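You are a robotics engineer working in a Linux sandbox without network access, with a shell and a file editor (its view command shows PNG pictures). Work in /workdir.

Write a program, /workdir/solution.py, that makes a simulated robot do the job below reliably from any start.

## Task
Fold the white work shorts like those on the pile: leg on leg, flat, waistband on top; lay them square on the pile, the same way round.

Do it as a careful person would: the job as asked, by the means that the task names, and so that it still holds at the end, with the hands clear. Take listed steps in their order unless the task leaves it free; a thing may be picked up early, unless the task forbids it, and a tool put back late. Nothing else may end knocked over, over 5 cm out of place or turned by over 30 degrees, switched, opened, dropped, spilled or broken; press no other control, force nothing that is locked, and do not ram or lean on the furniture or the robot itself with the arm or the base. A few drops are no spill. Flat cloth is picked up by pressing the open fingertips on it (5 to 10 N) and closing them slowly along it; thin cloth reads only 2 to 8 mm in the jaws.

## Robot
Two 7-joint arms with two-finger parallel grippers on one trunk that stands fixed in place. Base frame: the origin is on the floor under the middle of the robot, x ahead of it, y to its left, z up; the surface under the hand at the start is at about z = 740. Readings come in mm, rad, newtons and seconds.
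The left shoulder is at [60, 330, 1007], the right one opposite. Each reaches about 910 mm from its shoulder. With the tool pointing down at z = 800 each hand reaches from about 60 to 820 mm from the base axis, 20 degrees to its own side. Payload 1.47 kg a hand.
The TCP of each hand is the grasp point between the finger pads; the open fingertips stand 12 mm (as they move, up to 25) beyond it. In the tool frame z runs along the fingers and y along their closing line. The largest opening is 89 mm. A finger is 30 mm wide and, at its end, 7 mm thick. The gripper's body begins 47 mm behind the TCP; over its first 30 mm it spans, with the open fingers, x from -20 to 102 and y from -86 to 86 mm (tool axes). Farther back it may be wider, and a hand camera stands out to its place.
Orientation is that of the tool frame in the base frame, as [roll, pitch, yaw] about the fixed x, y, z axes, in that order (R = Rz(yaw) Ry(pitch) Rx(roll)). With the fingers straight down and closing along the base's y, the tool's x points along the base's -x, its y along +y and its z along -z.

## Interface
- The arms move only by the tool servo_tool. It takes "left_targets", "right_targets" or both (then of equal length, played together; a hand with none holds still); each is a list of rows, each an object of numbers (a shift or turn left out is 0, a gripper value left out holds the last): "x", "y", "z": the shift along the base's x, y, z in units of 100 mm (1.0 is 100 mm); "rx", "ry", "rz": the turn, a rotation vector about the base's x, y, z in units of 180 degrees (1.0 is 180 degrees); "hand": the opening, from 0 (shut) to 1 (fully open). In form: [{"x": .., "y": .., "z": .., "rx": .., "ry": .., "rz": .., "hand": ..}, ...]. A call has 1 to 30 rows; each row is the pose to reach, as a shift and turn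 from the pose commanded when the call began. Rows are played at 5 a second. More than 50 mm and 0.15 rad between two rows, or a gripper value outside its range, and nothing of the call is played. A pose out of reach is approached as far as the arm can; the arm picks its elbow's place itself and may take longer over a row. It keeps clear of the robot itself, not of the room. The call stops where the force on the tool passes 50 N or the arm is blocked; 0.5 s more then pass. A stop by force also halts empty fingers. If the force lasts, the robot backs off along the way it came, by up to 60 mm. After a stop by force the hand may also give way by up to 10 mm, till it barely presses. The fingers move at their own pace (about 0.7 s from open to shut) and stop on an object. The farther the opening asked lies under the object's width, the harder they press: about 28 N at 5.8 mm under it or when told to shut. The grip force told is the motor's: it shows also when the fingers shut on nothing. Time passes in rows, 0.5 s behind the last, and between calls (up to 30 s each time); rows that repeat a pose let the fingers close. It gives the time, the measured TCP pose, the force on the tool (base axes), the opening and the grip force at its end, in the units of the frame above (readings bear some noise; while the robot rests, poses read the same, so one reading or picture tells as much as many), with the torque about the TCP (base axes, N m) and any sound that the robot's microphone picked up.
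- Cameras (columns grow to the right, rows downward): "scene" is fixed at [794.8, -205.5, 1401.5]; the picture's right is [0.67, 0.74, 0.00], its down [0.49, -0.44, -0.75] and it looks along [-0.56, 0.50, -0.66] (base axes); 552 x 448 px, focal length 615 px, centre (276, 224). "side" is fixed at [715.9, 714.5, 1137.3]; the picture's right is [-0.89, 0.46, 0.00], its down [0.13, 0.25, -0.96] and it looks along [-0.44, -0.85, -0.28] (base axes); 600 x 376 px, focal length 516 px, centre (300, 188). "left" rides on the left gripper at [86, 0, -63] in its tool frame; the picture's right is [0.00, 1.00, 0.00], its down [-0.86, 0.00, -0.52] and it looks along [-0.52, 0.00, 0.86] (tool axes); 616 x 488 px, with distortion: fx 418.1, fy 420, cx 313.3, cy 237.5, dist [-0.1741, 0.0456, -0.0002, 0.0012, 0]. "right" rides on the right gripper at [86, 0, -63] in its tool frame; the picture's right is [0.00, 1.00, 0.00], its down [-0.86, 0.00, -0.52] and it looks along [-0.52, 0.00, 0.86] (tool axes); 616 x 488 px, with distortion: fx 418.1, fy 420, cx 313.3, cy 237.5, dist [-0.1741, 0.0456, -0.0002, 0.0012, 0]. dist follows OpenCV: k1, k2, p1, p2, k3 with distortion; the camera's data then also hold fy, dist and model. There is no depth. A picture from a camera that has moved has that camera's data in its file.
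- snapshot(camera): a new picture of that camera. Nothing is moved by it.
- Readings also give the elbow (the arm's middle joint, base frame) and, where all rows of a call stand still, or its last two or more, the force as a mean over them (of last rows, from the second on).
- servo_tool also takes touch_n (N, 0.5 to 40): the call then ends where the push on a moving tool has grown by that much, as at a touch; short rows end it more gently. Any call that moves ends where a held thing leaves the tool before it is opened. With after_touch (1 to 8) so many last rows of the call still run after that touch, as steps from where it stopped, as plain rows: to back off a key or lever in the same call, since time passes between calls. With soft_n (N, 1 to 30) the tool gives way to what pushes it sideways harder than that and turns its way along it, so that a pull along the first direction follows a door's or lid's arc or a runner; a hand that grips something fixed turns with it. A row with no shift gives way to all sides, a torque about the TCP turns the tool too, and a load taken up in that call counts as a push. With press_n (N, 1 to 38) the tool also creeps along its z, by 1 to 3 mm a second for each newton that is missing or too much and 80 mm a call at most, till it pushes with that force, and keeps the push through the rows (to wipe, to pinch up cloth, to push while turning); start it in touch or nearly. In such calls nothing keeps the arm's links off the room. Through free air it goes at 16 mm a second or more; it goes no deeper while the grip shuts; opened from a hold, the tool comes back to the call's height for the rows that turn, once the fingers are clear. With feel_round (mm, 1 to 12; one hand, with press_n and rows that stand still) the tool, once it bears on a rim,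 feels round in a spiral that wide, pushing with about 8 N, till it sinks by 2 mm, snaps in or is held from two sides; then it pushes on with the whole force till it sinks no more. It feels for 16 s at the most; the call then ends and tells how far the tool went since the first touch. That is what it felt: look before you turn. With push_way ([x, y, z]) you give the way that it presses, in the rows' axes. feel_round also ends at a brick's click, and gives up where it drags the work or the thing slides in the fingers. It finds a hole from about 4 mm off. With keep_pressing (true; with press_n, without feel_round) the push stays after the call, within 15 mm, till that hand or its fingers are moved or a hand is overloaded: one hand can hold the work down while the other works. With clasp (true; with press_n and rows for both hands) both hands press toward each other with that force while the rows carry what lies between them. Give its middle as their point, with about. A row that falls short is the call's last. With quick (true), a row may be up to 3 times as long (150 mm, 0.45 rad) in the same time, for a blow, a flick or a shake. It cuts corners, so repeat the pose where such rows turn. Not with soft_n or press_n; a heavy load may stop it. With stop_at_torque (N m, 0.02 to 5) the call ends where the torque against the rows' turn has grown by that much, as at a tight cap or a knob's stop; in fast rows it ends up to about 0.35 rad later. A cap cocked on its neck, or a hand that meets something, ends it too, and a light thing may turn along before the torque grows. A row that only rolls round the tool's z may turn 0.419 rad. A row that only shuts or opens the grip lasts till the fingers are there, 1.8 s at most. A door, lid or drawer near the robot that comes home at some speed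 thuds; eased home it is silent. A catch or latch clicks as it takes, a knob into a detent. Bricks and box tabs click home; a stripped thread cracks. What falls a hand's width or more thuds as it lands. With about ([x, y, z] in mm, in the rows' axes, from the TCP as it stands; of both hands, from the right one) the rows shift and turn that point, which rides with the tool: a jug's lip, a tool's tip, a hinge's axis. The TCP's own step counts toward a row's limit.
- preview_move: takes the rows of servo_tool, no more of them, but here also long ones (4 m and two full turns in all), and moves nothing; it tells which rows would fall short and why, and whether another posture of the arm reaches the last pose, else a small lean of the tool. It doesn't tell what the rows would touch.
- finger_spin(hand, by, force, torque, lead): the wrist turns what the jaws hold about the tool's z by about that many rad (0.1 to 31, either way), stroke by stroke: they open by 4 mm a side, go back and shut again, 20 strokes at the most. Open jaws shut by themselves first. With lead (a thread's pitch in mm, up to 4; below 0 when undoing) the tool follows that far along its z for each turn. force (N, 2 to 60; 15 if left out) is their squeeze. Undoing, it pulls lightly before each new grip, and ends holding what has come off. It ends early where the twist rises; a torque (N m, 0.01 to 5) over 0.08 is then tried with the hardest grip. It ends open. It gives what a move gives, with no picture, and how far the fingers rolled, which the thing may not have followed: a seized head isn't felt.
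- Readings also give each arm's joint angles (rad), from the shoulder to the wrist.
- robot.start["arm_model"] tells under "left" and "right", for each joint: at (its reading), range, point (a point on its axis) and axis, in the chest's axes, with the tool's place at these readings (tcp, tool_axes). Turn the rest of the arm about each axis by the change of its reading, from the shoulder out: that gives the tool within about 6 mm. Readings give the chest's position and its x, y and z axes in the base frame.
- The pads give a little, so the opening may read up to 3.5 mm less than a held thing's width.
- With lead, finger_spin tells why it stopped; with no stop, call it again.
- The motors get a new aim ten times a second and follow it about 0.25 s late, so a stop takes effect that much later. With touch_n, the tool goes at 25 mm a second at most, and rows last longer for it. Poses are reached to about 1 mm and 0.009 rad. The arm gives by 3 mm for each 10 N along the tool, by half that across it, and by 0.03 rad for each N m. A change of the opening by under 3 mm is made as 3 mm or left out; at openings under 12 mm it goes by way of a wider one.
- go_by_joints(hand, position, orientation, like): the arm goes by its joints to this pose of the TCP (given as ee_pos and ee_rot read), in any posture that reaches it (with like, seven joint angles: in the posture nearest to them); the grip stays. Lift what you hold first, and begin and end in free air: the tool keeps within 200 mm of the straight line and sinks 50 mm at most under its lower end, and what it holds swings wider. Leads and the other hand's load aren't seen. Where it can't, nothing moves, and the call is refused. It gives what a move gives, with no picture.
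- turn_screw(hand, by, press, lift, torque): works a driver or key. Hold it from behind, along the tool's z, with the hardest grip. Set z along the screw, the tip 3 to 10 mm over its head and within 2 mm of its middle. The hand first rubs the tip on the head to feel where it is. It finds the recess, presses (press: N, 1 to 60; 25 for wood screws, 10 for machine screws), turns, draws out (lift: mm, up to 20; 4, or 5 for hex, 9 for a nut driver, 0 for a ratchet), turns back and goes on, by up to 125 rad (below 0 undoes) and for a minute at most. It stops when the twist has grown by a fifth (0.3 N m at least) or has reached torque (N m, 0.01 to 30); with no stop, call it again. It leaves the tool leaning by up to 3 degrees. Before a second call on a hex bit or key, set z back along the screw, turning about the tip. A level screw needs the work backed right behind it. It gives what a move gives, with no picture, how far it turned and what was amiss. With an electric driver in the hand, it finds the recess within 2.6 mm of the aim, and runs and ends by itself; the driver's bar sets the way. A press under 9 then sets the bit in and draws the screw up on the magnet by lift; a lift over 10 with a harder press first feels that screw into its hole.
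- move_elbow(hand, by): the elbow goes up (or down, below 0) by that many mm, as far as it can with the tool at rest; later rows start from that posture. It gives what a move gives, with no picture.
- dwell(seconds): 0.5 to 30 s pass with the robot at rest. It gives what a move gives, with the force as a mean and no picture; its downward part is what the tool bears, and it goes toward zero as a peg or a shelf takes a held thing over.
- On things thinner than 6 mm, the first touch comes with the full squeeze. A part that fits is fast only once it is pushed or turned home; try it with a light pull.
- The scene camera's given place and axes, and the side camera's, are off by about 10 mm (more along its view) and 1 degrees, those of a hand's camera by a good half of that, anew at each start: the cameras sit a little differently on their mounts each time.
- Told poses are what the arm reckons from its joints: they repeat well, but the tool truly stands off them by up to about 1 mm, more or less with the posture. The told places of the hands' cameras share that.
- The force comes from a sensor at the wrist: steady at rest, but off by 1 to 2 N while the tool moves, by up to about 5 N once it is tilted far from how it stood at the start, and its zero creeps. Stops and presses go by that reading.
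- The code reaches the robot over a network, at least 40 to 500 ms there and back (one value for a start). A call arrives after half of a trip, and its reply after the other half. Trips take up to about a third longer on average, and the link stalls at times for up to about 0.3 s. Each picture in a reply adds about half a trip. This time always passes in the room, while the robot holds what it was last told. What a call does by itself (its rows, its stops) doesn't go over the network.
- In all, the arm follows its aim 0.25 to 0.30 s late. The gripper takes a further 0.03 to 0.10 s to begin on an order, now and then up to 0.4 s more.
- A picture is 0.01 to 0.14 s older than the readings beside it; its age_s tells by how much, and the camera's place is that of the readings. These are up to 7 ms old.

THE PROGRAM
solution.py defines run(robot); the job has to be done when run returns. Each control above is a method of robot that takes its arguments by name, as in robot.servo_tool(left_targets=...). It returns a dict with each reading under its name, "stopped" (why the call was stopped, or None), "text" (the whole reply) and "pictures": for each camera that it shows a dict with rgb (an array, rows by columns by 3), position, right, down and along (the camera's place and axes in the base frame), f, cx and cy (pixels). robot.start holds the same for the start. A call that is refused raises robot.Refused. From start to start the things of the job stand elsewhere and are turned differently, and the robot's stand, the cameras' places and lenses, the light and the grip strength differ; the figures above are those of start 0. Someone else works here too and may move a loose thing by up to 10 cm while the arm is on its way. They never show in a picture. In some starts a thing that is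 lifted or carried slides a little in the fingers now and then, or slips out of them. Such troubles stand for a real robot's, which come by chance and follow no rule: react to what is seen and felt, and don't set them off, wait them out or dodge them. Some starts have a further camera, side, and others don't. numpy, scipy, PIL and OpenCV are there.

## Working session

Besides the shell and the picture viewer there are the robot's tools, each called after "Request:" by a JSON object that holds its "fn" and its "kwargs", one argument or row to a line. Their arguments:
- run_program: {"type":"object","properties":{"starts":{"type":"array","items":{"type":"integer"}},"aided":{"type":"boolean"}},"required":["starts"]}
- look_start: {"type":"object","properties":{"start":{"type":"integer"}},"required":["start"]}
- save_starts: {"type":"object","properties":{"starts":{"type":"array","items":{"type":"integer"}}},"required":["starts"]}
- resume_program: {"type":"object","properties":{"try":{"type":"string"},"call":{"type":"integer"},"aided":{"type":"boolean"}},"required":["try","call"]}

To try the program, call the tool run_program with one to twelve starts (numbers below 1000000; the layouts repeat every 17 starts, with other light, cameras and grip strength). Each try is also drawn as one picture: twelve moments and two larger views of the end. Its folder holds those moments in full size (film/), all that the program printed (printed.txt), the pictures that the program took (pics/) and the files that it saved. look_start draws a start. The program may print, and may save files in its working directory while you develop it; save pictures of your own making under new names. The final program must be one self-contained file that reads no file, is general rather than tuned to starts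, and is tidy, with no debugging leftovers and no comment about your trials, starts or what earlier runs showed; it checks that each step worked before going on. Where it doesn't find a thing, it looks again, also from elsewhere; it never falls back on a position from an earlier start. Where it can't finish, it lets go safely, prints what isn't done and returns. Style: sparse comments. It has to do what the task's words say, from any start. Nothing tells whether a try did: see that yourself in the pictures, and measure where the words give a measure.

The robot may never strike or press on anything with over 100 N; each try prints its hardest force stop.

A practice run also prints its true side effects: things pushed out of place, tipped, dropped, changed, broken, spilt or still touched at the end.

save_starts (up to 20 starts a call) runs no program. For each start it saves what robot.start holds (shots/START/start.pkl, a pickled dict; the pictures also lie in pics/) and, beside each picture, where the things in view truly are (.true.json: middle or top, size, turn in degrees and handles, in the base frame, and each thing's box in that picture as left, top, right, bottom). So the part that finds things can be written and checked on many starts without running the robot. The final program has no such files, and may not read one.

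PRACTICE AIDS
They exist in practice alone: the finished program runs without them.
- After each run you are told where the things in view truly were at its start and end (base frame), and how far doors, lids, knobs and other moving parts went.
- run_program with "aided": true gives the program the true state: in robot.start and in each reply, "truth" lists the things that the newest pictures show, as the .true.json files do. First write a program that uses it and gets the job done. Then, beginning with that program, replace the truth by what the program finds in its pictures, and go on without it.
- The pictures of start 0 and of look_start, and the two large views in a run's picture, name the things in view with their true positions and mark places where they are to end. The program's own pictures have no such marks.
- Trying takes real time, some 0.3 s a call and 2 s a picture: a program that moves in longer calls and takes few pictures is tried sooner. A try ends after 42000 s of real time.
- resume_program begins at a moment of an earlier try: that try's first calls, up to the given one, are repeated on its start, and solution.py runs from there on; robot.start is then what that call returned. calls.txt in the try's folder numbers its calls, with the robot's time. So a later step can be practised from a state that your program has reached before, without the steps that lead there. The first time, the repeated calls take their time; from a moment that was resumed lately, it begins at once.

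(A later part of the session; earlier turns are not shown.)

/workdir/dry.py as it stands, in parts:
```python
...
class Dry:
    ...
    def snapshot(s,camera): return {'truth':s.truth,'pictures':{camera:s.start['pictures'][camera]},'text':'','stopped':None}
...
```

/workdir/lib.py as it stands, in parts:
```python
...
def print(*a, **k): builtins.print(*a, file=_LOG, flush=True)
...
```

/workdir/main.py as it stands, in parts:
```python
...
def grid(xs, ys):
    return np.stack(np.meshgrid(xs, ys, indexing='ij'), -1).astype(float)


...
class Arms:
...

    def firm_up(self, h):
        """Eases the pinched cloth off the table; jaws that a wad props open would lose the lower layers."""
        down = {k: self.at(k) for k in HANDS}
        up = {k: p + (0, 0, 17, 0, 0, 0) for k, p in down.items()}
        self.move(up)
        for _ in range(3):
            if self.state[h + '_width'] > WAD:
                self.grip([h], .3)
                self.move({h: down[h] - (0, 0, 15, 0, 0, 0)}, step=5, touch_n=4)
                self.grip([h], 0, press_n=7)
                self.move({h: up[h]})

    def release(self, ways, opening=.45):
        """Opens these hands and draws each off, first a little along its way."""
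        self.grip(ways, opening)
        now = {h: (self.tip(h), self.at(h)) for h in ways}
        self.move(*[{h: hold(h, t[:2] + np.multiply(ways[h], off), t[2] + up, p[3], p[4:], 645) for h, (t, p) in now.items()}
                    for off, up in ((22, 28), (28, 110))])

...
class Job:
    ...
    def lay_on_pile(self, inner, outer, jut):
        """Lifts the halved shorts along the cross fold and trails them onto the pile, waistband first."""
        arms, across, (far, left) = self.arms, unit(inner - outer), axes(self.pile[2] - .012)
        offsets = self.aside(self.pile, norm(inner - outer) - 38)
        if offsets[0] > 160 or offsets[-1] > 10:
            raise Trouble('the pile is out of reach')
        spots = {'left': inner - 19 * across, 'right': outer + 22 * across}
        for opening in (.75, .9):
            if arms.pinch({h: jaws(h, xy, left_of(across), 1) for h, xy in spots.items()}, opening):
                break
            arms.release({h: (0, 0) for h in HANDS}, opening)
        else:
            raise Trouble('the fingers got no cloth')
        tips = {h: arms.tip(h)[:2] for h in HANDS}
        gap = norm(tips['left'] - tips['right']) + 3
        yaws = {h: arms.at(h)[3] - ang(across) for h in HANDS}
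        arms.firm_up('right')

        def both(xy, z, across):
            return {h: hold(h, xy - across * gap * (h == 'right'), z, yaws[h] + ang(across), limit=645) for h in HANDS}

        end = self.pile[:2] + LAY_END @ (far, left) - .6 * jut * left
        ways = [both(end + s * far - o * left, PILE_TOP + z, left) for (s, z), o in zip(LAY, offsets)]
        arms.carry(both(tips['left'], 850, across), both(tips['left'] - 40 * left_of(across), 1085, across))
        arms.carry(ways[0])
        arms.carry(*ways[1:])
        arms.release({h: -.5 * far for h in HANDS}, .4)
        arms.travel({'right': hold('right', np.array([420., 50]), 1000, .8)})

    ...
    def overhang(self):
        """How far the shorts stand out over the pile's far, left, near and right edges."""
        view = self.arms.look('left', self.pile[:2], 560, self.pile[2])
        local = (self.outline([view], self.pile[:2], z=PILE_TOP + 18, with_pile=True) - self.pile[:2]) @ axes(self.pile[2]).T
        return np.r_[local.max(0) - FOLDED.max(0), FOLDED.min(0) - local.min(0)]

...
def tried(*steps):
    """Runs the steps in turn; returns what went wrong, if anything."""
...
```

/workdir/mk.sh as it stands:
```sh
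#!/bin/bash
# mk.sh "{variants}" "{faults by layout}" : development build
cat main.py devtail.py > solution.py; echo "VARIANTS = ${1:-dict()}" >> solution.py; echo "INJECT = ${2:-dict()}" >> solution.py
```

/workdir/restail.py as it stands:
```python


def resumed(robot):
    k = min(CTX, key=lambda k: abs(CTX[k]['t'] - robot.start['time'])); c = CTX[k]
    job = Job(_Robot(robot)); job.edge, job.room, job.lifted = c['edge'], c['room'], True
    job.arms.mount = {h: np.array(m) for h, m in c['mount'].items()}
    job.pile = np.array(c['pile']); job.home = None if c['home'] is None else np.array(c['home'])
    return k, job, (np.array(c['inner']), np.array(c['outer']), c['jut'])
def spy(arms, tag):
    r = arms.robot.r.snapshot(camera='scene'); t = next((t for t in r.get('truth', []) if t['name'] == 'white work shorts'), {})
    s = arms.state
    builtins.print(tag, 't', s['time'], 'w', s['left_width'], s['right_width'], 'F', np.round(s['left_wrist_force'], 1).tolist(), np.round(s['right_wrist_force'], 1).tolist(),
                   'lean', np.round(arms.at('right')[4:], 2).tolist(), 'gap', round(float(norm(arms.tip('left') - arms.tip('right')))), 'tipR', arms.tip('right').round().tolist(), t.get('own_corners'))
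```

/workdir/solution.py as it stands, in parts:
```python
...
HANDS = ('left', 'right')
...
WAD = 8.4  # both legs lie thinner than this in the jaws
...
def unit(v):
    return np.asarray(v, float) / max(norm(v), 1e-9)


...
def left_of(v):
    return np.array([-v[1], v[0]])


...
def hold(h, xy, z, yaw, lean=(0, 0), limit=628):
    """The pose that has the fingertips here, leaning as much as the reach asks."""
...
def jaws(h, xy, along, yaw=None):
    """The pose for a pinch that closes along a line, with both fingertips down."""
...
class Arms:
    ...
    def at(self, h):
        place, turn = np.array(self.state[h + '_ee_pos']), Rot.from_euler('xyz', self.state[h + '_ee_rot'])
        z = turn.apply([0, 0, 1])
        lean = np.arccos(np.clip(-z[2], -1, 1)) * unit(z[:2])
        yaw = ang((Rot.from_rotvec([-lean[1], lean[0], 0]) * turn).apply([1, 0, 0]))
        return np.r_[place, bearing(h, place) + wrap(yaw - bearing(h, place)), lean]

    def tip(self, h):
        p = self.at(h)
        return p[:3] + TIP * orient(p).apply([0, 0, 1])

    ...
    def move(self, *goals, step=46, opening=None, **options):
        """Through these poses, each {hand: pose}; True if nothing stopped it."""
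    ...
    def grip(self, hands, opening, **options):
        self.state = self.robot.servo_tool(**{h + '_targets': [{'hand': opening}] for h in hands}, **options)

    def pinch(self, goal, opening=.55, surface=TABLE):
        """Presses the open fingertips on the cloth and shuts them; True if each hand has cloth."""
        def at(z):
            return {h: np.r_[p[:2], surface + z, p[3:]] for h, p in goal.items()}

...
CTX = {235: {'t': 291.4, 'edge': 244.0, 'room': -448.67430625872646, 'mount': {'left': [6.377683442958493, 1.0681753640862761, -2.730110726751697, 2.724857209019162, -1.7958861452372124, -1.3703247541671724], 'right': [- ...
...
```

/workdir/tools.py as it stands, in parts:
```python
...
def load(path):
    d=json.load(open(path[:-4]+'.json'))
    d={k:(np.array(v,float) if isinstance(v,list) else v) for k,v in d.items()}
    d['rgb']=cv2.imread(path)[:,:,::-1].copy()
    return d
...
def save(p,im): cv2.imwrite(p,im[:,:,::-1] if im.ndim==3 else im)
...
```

```bash
cd /workdir; diff main_013.py main_017.py | head -220
```

```text
28c28
< LAY_END = np.array([-102., 134.])
---
> LAY_END = np.array([-99., 133.])
281c281,283
<     """Square corners with the waistband's stitching, as (score, tip, along band, along seam); sure ones show a long run."""
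---
>     """Square corners with the waistband's stitching, as (score, tip, along band, along seam).
> 
>     Sure ones also show a long run of the stitching and of the side seam."""
287c289
<     for i in np.nonzero(bend < 2.2)[0]:
---
>     for i in np.nonzero(bend < (2.35 if sure else 2.2))[0]:
290c292
<         a, b = (outline[(i + way * np.arange(40)) % n] for way in (1, -1))
---
>         a, b = (outline[(i + way * np.arange(90)) % n] for way in (1, -1))
300c302
<             if not sure or view.stitching(tip, band, down, 70, .3) > .02:
---
>             if not sure or ((seam[-1] - tip) @ down > 62 and view.stitching(tip, band, down, 70, .3) > .02):
375c377
<         done = self.move(*goals, **options)
---
>         done = all(self.holds(h) for h in goals[-1]) and self.move(*goals, **options)
409,410c411,412
<         self.move(at(70), at(46), step=60, quick=True)
<         if any(norm((self.at(h) - p)[:3]) > 12 for h, p in at(46).items()):
---
>         self.move(at(80), at(60), step=60, quick=True)
>         if any(norm((self.at(h) - p)[:3]) > 12 for h, p in at(60).items()):
438c440
<         self.lifted = self.retaken = False
---
>         self.lifted, self.retakes = False, 0
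516,517c518,519
<         low, high = self.room + 320, self.pile_outline()[:, 1].min() - 320
<         return np.array([max(730, self.edge + 500), np.clip(0, low, high) if low < high else (low + high) / 2])
---
>         low, high = self.room + 350, self.pile_outline()[:, 1].min() - 320
>         return np.array([max(730, self.edge + 500), max(min(0, high), min(low, high + 35))])
552c554
<         for spot, ridge in ((tip + 9 * band + 9 * seam, band), (tip + 9 * inward, unit(band - seam))):
---
>         for spot, ridge in ((tip + 5 * band + 9 * seam, band), (tip + 9 * inward, unit(band - seam))):
583a586,592
>     def within_reach(self, outline, hands):
>         """Which points of an outline one of these hands can pinch, clear of the other things."""
>         pile = self.pile_outline().astype(np.float32)
>         free = [cv2.pointPolygonTest(pile, tuple(p), True) < -30 for p in outline]
>         near = np.min([norm(outline - SHOULDER[h]) for h in hands], 0) < 800
>         return near & free & (outline[:, 0] > self.edge + 15) & (outline[:, 1] > self.room + 10)
> 
588,589c597,598
<         arms, y, self.lifted = self.arms, self.place_to_spread()[1], True
<         usable = (outline[:, 0] > self.edge + 15) & (np.minimum(*[norm(outline - s) for s in SHOULDER.values()]) < 800)
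---
>         arms, y, usable = self.arms, self.place_to_spread()[1], self.within_reach(outline, HANDS)
>         self.lifted, self.retakes = True, 0
594,595c603,605
<         self.take_tip('left', outline, ends['left'])
<         if chord[1] < 200 or norm(outline[ends['right']] - SHOULDER['right']) > 830:
---
>         if chord[1] < 200 or not all(self.within_reach(outline, [h])[i] for h, i in ends.items()):
>             usable = self.within_reach(outline, ['left'])
>             self.take_tip('left', outline, np.argmax(norm(outline - outline.mean(0)) * usable))
597,599c607,615
<         self.take_tip('right', outline, ends['right'])
<         yaws = {h: arms.at(h)[3] + np.pi / 2 - ang(chord) for h in HANDS}
<         x, end, half = min(self.edge + 560, 790), max(self.edge + 45, 310), min(norm(chord) / 2, 265)
---
>         for h in HANDS:
>             self.take_tip(h, outline, ends[h])
>         tips, yaws = {h: arms.tip(h)[:2] for h in HANDS}, {h: arms.at(h)[3] + np.pi / 2 - ang(chord) for h in HANDS}
>         x, end, half = min(self.edge + 560, 790), max(self.edge + 45, 310), min(norm(chord) / 2 - 30, 250)
>         depth = min(abs(chord[0]), 440)
> 
>         def tipped(near, angle):
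>             lift = {h: .95 * depth * vec(angle) * (ends[h] == far) for h in HANDS}
>             return {h: hold(h, np.array([near + lift[h][0], tips[h][1]]), 850 + lift[h][1], arms.at(h)[3]) for h in HANDS}
604,606c620,624
<         arms.carry({h: hold(h, arms.tip(h)[:2], 870, arms.at(h)[3]) for h in HANDS}, both(x - 250, 1260, half - 15))
<         arms.move(both(x - 250, 1260, 280), step=5, touch_n=5)
<         half = (arms.tip('left') - arms.tip('right'))[1] / 2 - 5
---
>         # Tipping the far end over toward the robot sheds a flap that lies on top.
>         near = outline[other, 0]
>         arms.carry(tipped(near, .3), tipped(near + 30, 1.1), tipped(490, 2.1), both(x - 250, 1260, half))
>         arms.move(both(x - 250, 1260, 275), step=5, touch_n=4)
>         half = (arms.tip('left') - arms.tip('right'))[1] / 2 - 8
623,624c641
<         if not corners or self.retaken:
<             self.retaken = False
---
>         if not corners or self.retakes > 1:
628c645
<         self.retaken = True
---
>         self.retakes += 1
636c653
<         for turn in (-.93, -.45, -1.3, -.7) if yaw > 0 else (-.5, -.85, -.15, -.65):
---
>         for turn in (-.93, -.45, -1.3, -.7) if yaw > 0 else (-.15, .2, -.5, 0):
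696a714,722
>     def untuck(self, h, flat):
>         """Lifts a hem beside its corner and drags it inward, so that a corner that is turned under rolls out."""
>         arms, far, out = self.arms, flat.frame[0], SIDE[h] * flat.frame[1]
>         self.take(h, flat.hem[h] - 80 * out + 15 * far, out, far)
>         start, yaw = arms.tip(h)[:2] + 10 * far, arms.at(h)[3]
>         arms.carry(*[{h: hold(h, start - inward * out, z, yaw)} for inward, z in ((10, 880), (20, 830), (80, 770))], step=30)
>         arms.release({h: -far})
>         return self.measure_flat(flat.waist)
> 
708a735,737
>         if max(flat.lack.values()) > 200:
>             self.retakes += 1
>             raise Trouble('the shorts did not open')
711c740
<             if (flat.lack[h] > 22 or swung) and max(flat.lack.values()) < 160:
---
>             if flat.lack[h] > 22 or swung:
712a742,743
>             if flat.lack[h] > 25:
>                 flat = self.smooth_leg(h, self.untuck(h, flat))
738c769
<         """Ends of the line along which the halved shorts are to be folded across."""
---
>         """Ends of the line along which the halved shorts are to be folded across, and how far the waist juts past it."""
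748d778
<         outer = seam[np.argmin(np.abs(norm(seam - corner) - np.hypot(FOLD_LENGTH + 8, 85)))]
750c780,787
<         return inner, outer
---
>         # The lower the fold meets the side seam, the wider the shorts come out.
>         for length in np.hypot(FOLD_LENGTH + 8, 85) + np.arange(0, 13, 3):
>             outer = seam[np.argmin(np.abs(norm(seam - corner) - length))]
>             across = unit(inner - outer)
>             jut = max(0, (top - inner) @ across)
>             if np.ptp(outline @ across) > 314 or jut > 7:
>                 break
>         return inner, outer, jut
811c848
<     def lay_on_pile(self, inner, outer):
---
>     def lay_on_pile(self, inner, outer, jut):
831c868,869
<         ways = [both(self.pile[:2] + (LAY_END + (s, -o)) @ (far, left), PILE_TOP + z, left) for (s, z), o in zip(LAY, offsets)]
---
>         end = self.pile[:2] + LAY_END @ (far, left) - .6 * jut * left
>         ways = [both(end + s * far - o * left, PILE_TOP + z, left) for (s, z), o in zip(LAY, offsets)]
860,862c898,902
<             low = [h for h in hands if arms.tip(h)[2] < 850]
<             if low:
<                 arms.release({h: (0, 0) for h in low})
---
>             for h in hands:
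>                 if arms.tip(h)[2] < 850:
>                     arms.release({h: (0, 0)})
>                 elif arms.state[h + '_width'] < 25:
>                     arms.grip([h], 1)
881c921
<         inner, outer = self.measure_half(self.fold_leg_on_leg(self.spread()))
---
>         inner, outer, jut = self.measure_half(self.fold_leg_on_leg(self.spread()))
884c924
<         self.lay_on_pile(inner, outer)
---
>         self.lay_on_pile(inner, outer, jut)
904c944
<         untidy = tried(job.let_go, job.put_pile_back)
---
>         untidy = tried(job.let_go, job.put_pile_back) and tried(job.let_go, job.put_pile_back)
```

```bash
cd /workdir; cat > exp9.py <<'EOF'
def run(robot):
    k, job, (inner, outer, jut) = resumed(robot); arms = job.arms; h = 'right'
    across = unit(inner - outer); far = -left_of(across)
    w = lambda: arms.state['right_width']
    spots = {'left': inner - 19 * across, 'right': outer + 22 * across}
    arms.pinch({k: jaws(k, xy, left_of(across), 1) for k, xy in spots.items()}, .75)
    down = {k: arms.at(k) for k in HANDS}; up = {k: p + (0, 0, 17, 0, 0, 0) for k, p in down.items()}
    arms.move(up); builtins.print('pinched', w())
    def sh(d): return np.r_[d, 0, 0, 0, 0]
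    def tension():
        arms.move({h: up[h] + sh(-15 * across)}, step=3, touch_n=4); a = (w(), (arms.at(h) - up[h]).round(1).tolist()); arms.move(up); return a
    def twist():
        a = []
        for s in (.5, -.5): arms.move({h: up[h] + (0, 0, 0, s, 0, 0)}); a.append(w())
        arms.move(up); return a
    def lean(way):
        a = []; t = arms.tip(h)
        for s in (.55, -.55): arms.move({h: hold(h, t[:2], t[2] + 8, up[h][3], s * way)}); a.append(w())
        arms.move(up); return a
    def again(d, opening):
        arms.grip([h], opening); arms.move({h: up[h] + sh(d)})
        arms.move({h: down[h] + sh(d) - (0, 0, 15, 0, 0, 0)}, step=5, touch_n=4); arms.grip([h], 0, press_n=7); a = w()
        arms.move({h: up[h]}); return a
    S = dict(tension=tension, twist=twist, roll=lambda: lean(far), pitch=lambda: lean(across), inward=lambda: again(9 * across, .3), outward=lambda: again(-9 * across, .3),
             shift=lambda: again(6 * far, .42), back=lambda: again(-6 * far, .42), same=lambda: again(0 * far, .3))
    for name in ORDER:
        if w() < WAD:
            builtins.print('  re-form', again(0 * far, .3), w())
        if w() < WAD: break
        b = w(); builtins.print(name, b, S[name](), w()); robot.snapshot(camera=h)
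EOF
./mk.sh; cat ctx235.txt restail.py exp9.py >> solution.py; echo "ORDER = 'tension twist roll pitch outward inward shift back'.split()" >> solution.py
```

```text
(no output)
```

Request:
{"fn": "resume_program", "kwargs": {
  "try": "031_start235",
  "call": 146
}}

```text
start 235: the program ran to its end; ended at 326 s after 20 calls; force stops 0; side effects: shorts is still touched; picture: runs/033_start235/film.png
truly, at the start (base frame, mm): white work shorts middle [505.0, -5.0, 773.0], its own corners (two of the hem, then the upper outer ends) [[466.0, 23.0, 741.0], [422.0, -86.0, 741.0], [516.0, -144.0, 745.0], [601.0, -19.0, 743.0]], the middle of its top edge [493.0, -84.0, 741.0], 19% lying open; folded white work shorts middle [580.0, 460.0, 764.0], turned -88.0 degrees; folded white work shorts middle [573.0, 458.0, 748.0], turned -91.0 degrees; press roller middle [420.0, -570.0, 772.0], turned -90.0 degrees; ribbed paste roller middle [350.0, -570.0, 772.0], turned -90.0 degrees; guide rod middle [480.0, -570.0, 772.0], turned -90.0 degrees
truly, at the end (base frame, mm): white work shorts middle [520.0, -147.0, 750.0], its own corners (two of the hem, then the upper outer ends) [[339.0, -318.0, 750.0], [326.0, -313.0, 747.0], [739.0, -176.0, 745.0], [718.0, -195.0, 765.0]], the middle of its top edge [716.0, -18.0, 765.0], 43% lying open; guide rod middle [480.0, -570.0, 772.0], turned -90.0 degrees; roller rest middle [445.0, -570.0, 758.0], turned -90.0 degrees; press roller middle [420.0, -570.0, 772.0], turned -90.0 degrees; ribbed paste roller middle [350.0, -570.0, 772.0], turned -90.0 degrees; roll spindle middle [540.0, -577.0, 772.0], turned -90.0 degrees
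pinched 11.2
tension 11.2 (11.2, [0.1, -11.0, 0.3, 0.0, -0.0, -0.0]) 11.2
twist 11.2 [7.6, 7.1] 7.1
  re-form 8.0 8.0
```

```bash
cd /workdir; python3 - <<'EOF'
s=open('main.py').read()
a=s.index('    def firm_up'); b=s.index('    def release')
s=s[:a]+'''    def firm_up(self, h):
        """Eases the pinched cloth off the table and twists a wad flat; propped jaws would lose the lower layers."""
        up = {k: self.at(k) + (0, 0, 17, 0, 0, 0) for k in HANDS}
        self.move(up)
        for turn in (.5, -.5, .8, -.8):
            if self.state[h + '_width'] > WAD:
                self.move({h: up[h] + (0, 0, 0, turn, 0, 0)}, {h: up[h]})

'''+s[b:]
open('main.py','w').write(s)
EOF
python3 ctx.py 031_start235 031_start224 031_start234 025_start204 025_start213 > ctx5.txt; cat > exp10.py <<'EOF'
def run(robot):
    k, job, (inner, outer, jut) = resumed(robot); arms = job.arms; move = arms.move; W = []
    def logged(*g, **k):
        r = move(*g, **k); W.append(arms.state['right_width']); return r
    arms.move = logged
    builtins.print(k, tried(lambda: job.lay_on_pile(inner, outer, jut)), [w for w in W if w < 25], job.overhang().round())
EOF
./mk.sh; cat ctx5.txt restail.py exp10.py >> solution.py; grep -o "[0-9]*: {'t': [0-9.]*" ctx5.txt ctx.txt
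```

```text
ctx5.txt:235: {'t': 291.4
ctx5.txt:224: {'t': 178.4
ctx5.txt:234: {'t': 198.5
ctx5.txt:204: {'t': 193.6
ctx5.txt:213: {'t': 243.5
ctx.txt:180: {'t': 169.2
ctx.txt:182: {'t': 208.3
ctx.txt:186: {'t': 185.4031_start235 resume at ['146', '291.4', 's', 'snapshot']
031_start224 resume at ['95', '178.4', 's', 'snapshot']
031_start234 resume at ['108', '198.5', 's', 'snapshot']
025_start204 resume at ['112', '193.6', 's', 'snapshot']
025_start213 resume at ['121', '243.5', 's', 'snapshot']
```

Request:
{"fn": "resume_program", "kwargs": {
  "try": "031_start235",
  "call": 146
}}

```text
start 235: the program ran to its end; ended at 343 s after 22 calls; force stops 0; side effects: none; picture: runs/034_start235/film.png
truly, at the start (base frame, mm): white work shorts middle [505.0, -5.0, 773.0], its own corners (two of the hem, then the upper outer ends) [[466.0, 23.0, 741.0], [422.0, -86.0, 741.0], [516.0, -144.0, 745.0], [601.0, -19.0, 743.0]], the middle of its top edge [493.0, -84.0, 741.0], 19% lying open; folded white work shorts middle [580.0, 460.0, 764.0], turned -88.0 degrees; folded white work shorts middle [573.0, 458.0, 748.0], turned -91.0 degrees; press roller middle [420.0, -570.0, 772.0], turned -90.0 degrees; ribbed paste roller middle [350.0, -570.0, 772.0], turned -90.0 degrees; guide rod middle [480.0, -570.0, 772.0], turned -90.0 degrees
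truly, at the end (base frame, mm): white work shorts middle [574.0, 479.0, 783.0], its own corners (two of the hem, then the upper outer ends) [[628.0, 327.0, 773.0], [660.0, 325.0, 781.0], [733.0, 437.0, 777.0], [716.0, 432.0, 795.0]], the middle of its top edge [714.0, 611.0, 791.0], 30% lying open; ribbed paste roller middle [350.0, -570.0, 772.0], turned -90.0 degrees; press roller middle [420.0, -570.0, 772.0], turned -90.0 degrees; guide rod middle [480.0, -570.0, 772.0], turned -90.0 degrees; roller rest middle [445.0, -570.0, 758.0], turned -90.0 degrees; roll spindle middle [540.0, -577.0, 772.0], turned -90.0 degrees
235 None [11.6, 11.2, 11.2, 6.4, 6.4, 6.0, 5.6] [17.  3. -2. -0.]
```

```bash
cd /workdir; ./mk.sh; (cat ctx5.txt; sed 's/^CTX =/CTX |=/' ctx.txt) >> solution.py; cat restail.py exp10.py >> solution.py; grep " 169.2 s\| 208.3 s\| 185.4 s" runs/017_start18[026]/calls.txt; python3 -c "import solution; print(solution.CTX.keys())"
```

```text
runs/017_start180/calls.txt:98 169.2 s snapshot
runs/017_start182/calls.txt:85 185.4 s servo_tool
runs/017_start182/calls.txt:97 208.3 s snapshot
runs/017_start186/calls.txt:102 185.4 s snapshot
dict_keys([235, 224, 234, 204, 213, 180, 182, 186])
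```

Request:
{"fn": "resume_program", "kwargs": {
  "try": "031_start224",
  "call": 95
}}

```text
start 224: the program ran to its end; ended at 219 s after 19 calls; force stops 0; side effects: none; picture: runs/035_start224/film.png
truly, at the start (base frame, mm): white work shorts middle [542.0, -174.0, 773.0], its own corners (two of the hem, then the upper outer ends) [[498.0, -155.0, 741.0], [480.0, -271.0, 741.0], [585.0, -306.0, 745.0], [639.0, -165.0, 743.0]], the middle of its top edge [549.0, -253.0, 741.0], 19% lying open; folded white work shorts middle [575.0, 303.0, 764.0], turned -99.0 degrees; folded white work shorts middle [571.0, 311.0, 748.0], turned -102.0 degrees; press roller middle [420.0, -670.0, 772.0], turned -90.0 degrees; ribbed paste roller middle [350.0, -670.0, 772.0], turned -90.0 degrees
truly, at the end (base frame, mm): white work shorts middle [565.0, 320.0, 783.0], its own corners (two of the hem, then the upper outer ends) [[593.0, 164.0, 773.0], [613.0, 156.0, 787.0], [709.0, 248.0, 783.0], [696.0, 240.0, 796.0]], the middle of its top edge [734.0, 419.0, 796.0], 30% lying open; ribbed paste roller middle [350.0, -670.0, 772.0], turned -90.0 degrees; press roller middle [420.0, -670.0, 772.0], turned -90.0 degrees; folded white work shorts middle [575.0, 303.0, 764.0], turned -99.0 degrees
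224 None [6.8, 6.8, 6.8, 6.8] [10.  2.  1. -2.]
```

Request:
{"fn": "resume_program", "kwargs": {
  "try": "031_start234",
  "call": 108
}}

```text
start 234: the program ran to its end; ended at 247 s after 21 calls; force stops 0; side effects: none; picture: runs/036_start234/film.png
truly, at the start (base frame, mm): white work shorts middle [589.0, -6.0, 773.0], its own corners (two of the hem, then the upper outer ends) [[540.0, -3.0, 741.0], [562.0, -118.0, 741.0], [672.0, -117.0, 745.0], [677.0, 34.0, 743.0]], the middle of its top edge [621.0, -79.0, 741.0], 19% lying open; folded white work shorts middle [614.0, 336.0, 764.0], turned -95.0 degrees; folded white work shorts middle [606.0, 342.0, 748.0], turned -98.0 degrees; ribbed paste roller middle [450.0, -570.0, 772.0], turned -90.0 degrees
truly, at the end (base frame, mm): white work shorts middle [606.0, 353.0, 785.0], its own corners (two of the hem, then the upper outer ends) [[639.0, 186.0, 774.0], [668.0, 183.0, 776.0], [759.0, 313.0, 782.0], [745.0, 293.0, 790.0]], the middle of its top edge [758.0, 478.0, 794.0], 31% lying open; ribbed paste roller middle [450.0, -570.0, 772.0], turned -90.0 degrees; press roller middle [520.0, -570.0, 772.0], turned -90.0 degrees; roller rest middle [545.0, -570.0, 758.0], turned -90.0 degrees; guide rod middle [580.0, -570.0, 772.0], turned -90.0 degrees; folded white work shorts middle [614.0, 336.0, 764.0], turned -95.0 degrees
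234 None [8.7, 8.7, 8.4, 8.4, 5.6, 5.6] [14.  4. -1.  8.]
```

```bash
cd /workdir; sed -n 98,108p runs/017_start180/calls.txt | tr '\n' ';'; echo; sed -n 97,107p runs/017_start182/calls.txt | tr '\n' ';'; echo; sed -n 102,112p runs/017_start186/calls.txt | tr '\n' ';'; echo; sed -n 95,105p runs/031_start224/calls.txt | tr '\n' ';'
cat > exp11.py <<'EOF'
def run(robot):
    k, job, (inner, outer, jut) = resumed(robot); arms = job.arms; move = arms.move; W = [robot.start['right_width']]
    def logged(*g, **k):
        r = move(*g, **k); W.append(arms.state['right_width']); return r
    arms.move = logged; arms.pinch = lambda *a, **k: True
    builtins.print(k, tried(lambda: job.lay_on_pile(inner, outer, jut)), [w for w in W if w < 25], job.overhang().round())
EOF
./mk.sh; cat ctx.txt restail.py exp11.py >> solution.py; echo "for c in CTX.values(): c['t'] += 16" >> solution.py
```

```text
98 169.2 s snapshot;99 173.8 s go_by_joints;100 175.7 s go_by_joints;101 177.0 s servo_tool;102 178.3 s servo_tool;103 180.8 s servo_tool;104 183.4 s servo_tool;105 185.9 s servo_tool;106 188.3 s servo_tool;107 191.8 s servo_tool;108 194.7 s servo_tool;
97 208.3 s snapshot;98 212.9 s go_by_joints;99 215.1 s go_by_joints;100 216.8 s servo_tool;101 218.3 s servo_tool;102 221.1 s servo_tool;103 224.1 s servo_tool;104 227.3 s servo_tool;105 230.1 s servo_tool;106 233.8 s servo_tool;107 237.5 s servo_tool;
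102 185.4 s snapshot;103 188.4 s go_by_joints;104 191.2 s go_by_joints;105 193.2 s servo_tool;106 194.4 s servo_tool;107 196.8 s servo_tool;108 199.2 s servo_tool;109 201.9 s servo_tool;110 204.3 s servo_tool;111 207.7 s servo_tool;112 211.1 s servo_tool;
95 178.4 s snapshot;96 182.6 s go_by_joints;97 184.8 s go_by_joints;98 186.1 s servo_tool;99 187.4 s servo_tool;100 190.0 s servo_tool;101 192.7 s servo_tool;102 195.7 s servo_tool;103 196.8 s servo_tool;104 198.1 s servo_tool;105 199.8 s servo_tool;
```

Request:
{"fn": "resume_program", "kwargs": {
  "try": "017_start180",
  "call": 105
}}

```text
start 180: the program ran to its end; ended at 209 s after 12 calls; force stops 0; side effects: none; picture: runs/037_start180/film.png
truly, at the start (base frame, mm): white work shorts middle [539.0, 162.0, 773.0], its own corners (two of the hem, then the upper outer ends) [[491.0, 152.0, 741.0], [544.0, 47.0, 741.0], [650.0, 79.0, 745.0], [613.0, 225.0, 743.0]], the middle of its top edge [590.0, 101.0, 741.0], 19% lying open; folded white work shorts middle [518.0, 493.0, 764.0], turned -111.0 degrees; guide rod middle [480.0, -420.0, 772.0], turned -90.0 degrees; folded white work shorts middle [523.0, 507.0, 748.0], turned -114.0 degrees; press roller middle [420.0, -420.0, 772.0], turned -90.0 degrees
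truly, at the end (base frame, mm): white work shorts middle [511.0, 512.0, 785.0], its own corners (two of the hem, then the upper outer ends) [[495.0, 354.0, 773.0], [531.0, 330.0, 779.0], [642.0, 437.0, 790.0], [628.0, 433.0, 803.0]], the middle of its top edge [692.0, 589.0, 779.0], 30% lying open; ribbed paste roller middle [350.0, -420.0, 772.0], turned -90.0 degrees; press roller middle [420.0, -420.0, 772.0], turned -90.0 degrees; guide rod middle [480.0, -420.0, 772.0], turned -90.0 degrees; roller rest middle [445.0, -420.0, 758.0], turned -90.0 degrees; roll spindle middle [540.0, -427.0, 772.0], turned -90.0 degrees; folded white work shorts middle [518.0, 493.0, 764.0], turned -111.0 degrees
180 None [11.1, 6.3, 5.9, 5.2, 5.2] [8. 3. 4. 8.]
```

Request:
{"fn": "resume_program", "kwargs": {
  "try": "017_start182",
  "call": 104
}}

```text
start 182: the program ran to its end; ended at 270 s after 16 calls; force stops 0; side effects: none; picture: runs/038_start182/film.png
truly, at the start (base frame, mm): white work shorts middle [488.0, 178.0, 773.0], its own corners (two of the hem, then the upper outer ends) [[443.0, 197.0, 741.0], [427.0, 81.0, 741.0], [532.0, 47.0, 745.0], [585.0, 188.0, 743.0]], the middle of its top edge [495.0, 99.0, 741.0], 19% lying open; folded white work shorts middle [482.0, 509.0, 764.0], turned -87.0 degrees; roller rest middle [395.0, -420.0, 758.0], turned -90.0 degrees; folded white work shorts middle [474.0, 508.0, 748.0], turned -90.0 degrees; roll spindle middle [490.0, -427.0, 772.0], turned -90.0 degrees
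truly, at the end (base frame, mm): white work shorts middle [505.0, 589.0, 779.0], its own corners (two of the hem, then the upper outer ends) [[546.0, 375.0, 777.0], [629.0, 556.0, 761.0], [642.0, 775.0, 755.0], [601.0, 465.0, 783.0]], the middle of its top edge [610.0, 631.0, 808.0], 39% lying open; press roller middle [370.0, -420.0, 772.0], turned -90.0 degrees; guide rod middle [430.0, -420.0, 772.0], turned -90.0 degrees; ribbed paste roller middle [300.0, -420.0, 772.0], turned -90.0 degrees; roll spindle middle [490.0, -427.0, 772.0], turned -90.0 degrees; roller rest middle [395.0, -420.0, 758.0], turned -90.0 degrees; paster frame middle [425.0, -670.0, 791.0], turned -90.0 degrees
182 None [12.0, 12.0, 11.5, 11.2, 9.2, 9.2, 9.2, 3.9, 3.6] [52. 95.  2.  0.]
```

Request:
{"fn": "resume_program", "kwargs": {
  "try": "017_start186",
  "call": 109
}}

```text
start 186: the program ran to its end; ended at 229 s after 13 calls; force stops 0; side effects: shorts pile was pushed out of place; picture: runs/039_start186/film.png
truly, at the start (base frame, mm): white work shorts middle [616.0, 178.0, 773.0], its own corners (two of the hem, then the upper outer ends) [[572.0, 199.0, 741.0], [548.0, 85.0, 741.0], [651.0, 44.0, 745.0], [713.0, 181.0, 743.0]], the middle of its top edge [618.0, 98.0, 741.0], 19% lying open; guide rod middle [530.0, -320.0, 772.0], turned -90.0 degrees; press roller middle [470.0, -320.0, 772.0], turned -90.0 degrees; roller rest middle [495.0, -320.0, 758.0], turned -90.0 degrees; ribbed paste roller middle [400.0, -320.0, 772.0], turned -90.0 degrees
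truly, at the end (base frame, mm): white work shorts middle [527.0, 390.0, 783.0], its own corners (two of the hem, then the upper outer ends) [[641.0, 263.0, 772.0], [655.0, 262.0, 785.0], [676.0, 417.0, 788.0], [668.0, 400.0, 792.0]], the middle of its top edge [617.0, 564.0, 782.0], 30% lying open; ribbed paste roller middle [400.0, -320.0, 772.0], turned -90.0 degrees; press roller middle [470.0, -320.0, 772.0], turned -90.0 degrees; guide rod middle [530.0, -320.0, 772.0], turned -90.0 degrees; paster frame middle [525.0, -570.0, 791.0], turned -90.0 degrees; roller rest middle [495.0, -320.0, 758.0], turned -90.0 degrees; roll spindle middle [590.0, -327.0, 772.0], turned -90.0 degrees; folded white work shorts middle [536.0, 377.0, 764.0], turned -72.0 degrees
186 None [12.4, 11.6, 6.8, 6.8, 6.8, 6.8] [13.  2. -3.  5.]
```

```bash
cd /workdir; python3 - <<'EOF'
s=open('main.py').read()
a=s.index('    def firm_up'); b=s.index('    def release')
s=s[:a]+'''    def firm_up(self, h, way):
        """Eases the pinched cloth off the table; jaws that a wad props open would lose the lower layers.

        A new pinch a little to one side rolls the wad over, and a twist flattens it."""
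        up = {k: self.at(k) + (0, 0, 17, 0, 0, 0) for k in HANDS}
        self.move(up)
        for turn in (.5, -.5, .5):
            if self.state[h + '_width'] > WAD:
                beside = up[h] + np.r_[5 * way, 0, 0, 0, 0]
                self.grip([h], .35)
                self.move({h: beside}, {h: beside - (0, 0, 32, 0, 0, 0)}, step=5, touch_n=4)
                self.grip([h], 0, press_n=7)
                self.move({h: up[h]})
            if self.state[h + '_width'] > WAD:
                self.move({h: up[h] + (0, 0, 0, turn, 0, 0)}, {h: up[h]})

'''+s[b:]
s=s.replace("arms.firm_up('right')","arms.firm_up('right', -left_of(across))")
open('main.py','w').write(s)
EOF
./mk.sh; cat ctx.txt restail.py exp11.py >> solution.py; echo "for c in CTX.values(): c['t'] += 16" >> solution.py
```

```text
(no output)
```

Request:
{"fn": "resume_program", "kwargs": {
  "try": "017_start182",
  "call": 104
}}

```text
start 182: the program ran to its end; ended at 267 s after 16 calls; force stops 0; side effects: none; picture: runs/040_start182/film.png
truly, at the start (base frame, mm): white work shorts middle [488.0, 178.0, 773.0], its own corners (two of the hem, then the upper outer ends) [[443.0, 197.0, 741.0], [427.0, 81.0, 741.0], [532.0, 47.0, 745.0], [585.0, 188.0, 743.0]], the middle of its top edge [495.0, 99.0, 741.0], 19% lying open; folded white work shorts middle [482.0, 509.0, 764.0], turned -87.0 degrees; roller rest middle [395.0, -420.0, 758.0], turned -90.0 degrees; folded white work shorts middle [474.0, 508.0, 748.0], turned -90.0 degrees; roll spindle middle [490.0, -427.0, 772.0], turned -90.0 degrees
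truly, at the end (base frame, mm): white work shorts middle [478.0, 522.0, 783.0], its own corners (two of the hem, then the upper outer ends) [[525.0, 385.0, 773.0], [566.0, 368.0, 770.0], [635.0, 487.0, 769.0], [610.0, 471.0, 791.0]], the middle of its top edge [613.0, 657.0, 797.0], 31% lying open; press roller middle [370.0, -420.0, 772.0], turned -90.0 degrees; guide rod middle [430.0, -420.0, 772.0], turned -90.0 degrees; ribbed paste roller middle [300.0, -420.0, 772.0], turned -90.0 degrees; roll spindle middle [490.0, -427.0, 772.0], turned -90.0 degrees; roller rest middle [395.0, -420.0, 758.0], turned -90.0 degrees; paster frame middle [425.0, -670.0, 791.0], turned -90.0 degrees
182 None [12.0, 12.0, 7.6, 7.6, 6.7, 6.7] [20.  2. -1.  6.]
```

Request:
{"fn": "resume_program", "kwargs": {
  "try": "017_start186",
  "call": 109
}}

```text
start 186: the program ran to its end; ended at 239 s after 21 calls; force stops 0; side effects: shorts pile was pushed out of place; picture: runs/041_start186/film.png
truly, at the start (base frame, mm): white work shorts middle [616.0, 178.0, 773.0], its own corners (two of the hem, then the upper outer ends) [[572.0, 199.0, 741.0], [548.0, 85.0, 741.0], [651.0, 44.0, 745.0], [713.0, 181.0, 743.0]], the middle of its top edge [618.0, 98.0, 741.0], 19% lying open; guide rod middle [530.0, -320.0, 772.0], turned -90.0 degrees; press roller middle [470.0, -320.0, 772.0], turned -90.0 degrees; roller rest middle [495.0, -320.0, 758.0], turned -90.0 degrees; ribbed paste roller middle [400.0, -320.0, 772.0], turned -90.0 degrees
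truly, at the end (base frame, mm): white work shorts middle [521.0, 379.0, 783.0], its own corners (two of the hem, then the upper outer ends) [[635.0, 255.0, 773.0], [645.0, 253.0, 787.0], [664.0, 381.0, 789.0], [660.0, 368.0, 795.0]], the middle of its top edge [629.0, 537.0, 780.0], 29% lying open; ribbed paste roller middle [400.0, -320.0, 772.0], turned -90.0 degrees; press roller middle [470.0, -320.0, 772.0], turned -90.0 degrees; guide rod middle [530.0, -320.0, 772.0], turned -90.0 degrees; paster frame middle [525.0, -570.0, 791.0], turned -90.0 degrees; roller rest middle [495.0, -320.0, 758.0], turned -90.0 degrees; roll spindle middle [590.0, -327.0, 772.0], turned -90.0 degrees
186 None [12.4, 11.6, 9.2, 9.2, 7.2, 7.2, 7.2, 7.6] [ 6.  2.  5. 12.]
```

```bash
cd /workdir; ./mk.sh; cat ctx5.txt restail.py exp10.py >> solution.py
```

```text
(no output)
```

Request:
{"fn": "resume_program", "kwargs": {
  "try": "031_start235",
  "call": 146
}}

```text
start 235: the program ran to its end; ended at 342 s after 23 calls; force stops 0; side effects: none; picture: runs/042_start235/film.png
truly, at the start (base frame, mm): white work shorts middle [505.0, -5.0, 773.0], its own corners (two of the hem, then the upper outer ends) [[466.0, 23.0, 741.0], [422.0, -86.0, 741.0], [516.0, -144.0, 745.0], [601.0, -19.0, 743.0]], the middle of its top edge [493.0, -84.0, 741.0], 19% lying open; folded white work shorts middle [580.0, 460.0, 764.0], turned -88.0 degrees; folded white work shorts middle [573.0, 458.0, 748.0], turned -91.0 degrees; press roller middle [420.0, -570.0, 772.0], turned -90.0 degrees; ribbed paste roller middle [350.0, -570.0, 772.0], turned -90.0 degrees; guide rod middle [480.0, -570.0, 772.0], turned -90.0 degrees
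truly, at the end (base frame, mm): white work shorts middle [573.0, 479.0, 783.0], its own corners (two of the hem, then the upper outer ends) [[619.0, 333.0, 773.0], [657.0, 328.0, 780.0], [732.0, 442.0, 778.0], [710.0, 427.0, 797.0]], the middle of its top edge [712.0, 607.0, 797.0], 30% lying open; ribbed paste roller middle [350.0, -570.0, 772.0], turned -90.0 degrees; press roller middle [420.0, -570.0, 772.0], turned -90.0 degrees; guide rod middle [480.0, -570.0, 772.0], turned -90.0 degrees; roller rest middle [445.0, -570.0, 758.0], turned -90.0 degrees; roll spindle middle [540.0, -577.0, 772.0], turned -90.0 degrees
235 None [11.2, 8.0, 8.0, 7.1, 6.4] [16.  4. -2. -3.]
```

```bash
cd /workdir; sed -i "s/arms.firm_up('right', -left_of(across))/arms.firm_up('right', left_of(across))/" main.py; ./mk.sh; cat ctx5.txt restail.py exp10.py >> solution.py
```

```text
(no output)
```

Request:
{"fn": "resume_program", "kwargs": {
  "try": "031_start235",
  "call": 146
}}

```text
start 235: the program ran to its end; ended at 364 s after 34 calls; force stops 0; side effects: none; picture: runs/043_start235/film.png
truly, at the start (base frame, mm): white work shorts middle [505.0, -5.0, 773.0], its own corners (two of the hem, then the upper outer ends) [[466.0, 23.0, 741.0], [422.0, -86.0, 741.0], [516.0, -144.0, 745.0], [601.0, -19.0, 743.0]], the middle of its top edge [493.0, -84.0, 741.0], 19% lying open; folded white work shorts middle [580.0, 460.0, 764.0], turned -88.0 degrees; folded white work shorts middle [573.0, 458.0, 748.0], turned -91.0 degrees; press roller middle [420.0, -570.0, 772.0], turned -90.0 degrees; ribbed paste roller middle [350.0, -570.0, 772.0], turned -90.0 degrees; guide rod middle [480.0, -570.0, 772.0], turned -90.0 degrees
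truly, at the end (base frame, mm): white work shorts middle [560.0, 471.0, 784.0], its own corners (two of the hem, then the upper outer ends) [[589.0, 345.0, 774.0], [637.0, 338.0, 774.0], [719.0, 424.0, 779.0], [704.0, 419.0, 797.0]], the middle of its top edge [713.0, 597.0, 795.0], 30% lying open; ribbed paste roller middle [350.0, -570.0, 772.0], turned -90.0 degrees; press roller middle [420.0, -570.0, 772.0], turned -90.0 degrees; guide rod middle [480.0, -570.0, 772.0], turned -90.0 degrees; roller rest middle [445.0, -570.0, 758.0], turned -90.0 degrees; roll spindle middle [540.0, -577.0, 772.0], turned -90.0 degrees
235 None [11.6, 9.7, 9.2, 9.2, 9.2, 8.8, 8.4, 8.4, 8.4, 8.0] [ 5.  1. 18. -3.]
```

```bash
cd /workdir; ./mk.sh; cat ctx.txt restail.py exp11.py >> solution.py; echo "for c in CTX.values(): c['t'] += 16" >> solution.py
```

```text
(no output)
```

Request:
{"fn": "resume_program", "kwargs": {
  "try": "017_start182",
  "call": 104
}}

```text
start 182: the program ran to its end; ended at 264 s after 16 calls; force stops 0; side effects: none; picture: runs/044_start182/film.png
truly, at the start (base frame, mm): white work shorts middle [488.0, 178.0, 773.0], its own corners (two of the hem, then the upper outer ends) [[443.0, 197.0, 741.0], [427.0, 81.0, 741.0], [532.0, 47.0, 745.0], [585.0, 188.0, 743.0]], the middle of its top edge [495.0, 99.0, 741.0], 19% lying open; folded white work shorts middle [482.0, 509.0, 764.0], turned -87.0 degrees; roller rest middle [395.0, -420.0, 758.0], turned -90.0 degrees; folded white work shorts middle [474.0, 508.0, 748.0], turned -90.0 degrees; roll spindle middle [490.0, -427.0, 772.0], turned -90.0 degrees
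truly, at the end (base frame, mm): white work shorts middle [476.0, 520.0, 783.0], its own corners (two of the hem, then the upper outer ends) [[494.0, 379.0, 773.0], [560.0, 364.0, 772.0], [634.0, 487.0, 769.0], [619.0, 483.0, 792.0]], the middle of its top edge [613.0, 665.0, 794.0], 31% lying open; press roller middle [370.0, -420.0, 772.0], turned -90.0 degrees; guide rod middle [430.0, -420.0, 772.0], turned -90.0 degrees; ribbed paste roller middle [300.0, -420.0, 772.0], turned -90.0 degrees; roll spindle middle [490.0, -427.0, 772.0], turned -90.0 degrees; roller rest middle [395.0, -420.0, 758.0], turned -90.0 degrees; paster frame middle [425.0, -670.0, 791.0], turned -90.0 degrees
182 None [12.0, 12.0, 7.6, 7.6, 7.3, 6.7] [19.  3. -1.  6.]
```

```bash
cd /workdir; python3 - <<'EOF'
import glob,cv2,numpy as np,tools
ims=[]
for r in sorted(glob.glob('runs/03[2-9]_*')+glob.glob('runs/04[0-9]_*')):
    f=sorted(glob.glob(r+'/pics/*_left.png'),key=lambda f:int(f.split('/')[-1].split('_')[0]))[-1]
    im=tools.load(f)['rgb'][:300,110:510]; im=np.clip(im*(235/np.percentile(im,99)),0,255).astype(np.uint8); cv2.putText(im,r[5:],(4,14),0,.5,(255,255,0),1); ims.append(im)
tools.save('pics/s1.png',tools.grid(ims,5,400,300))
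EOF
```

```text
(no output)
```

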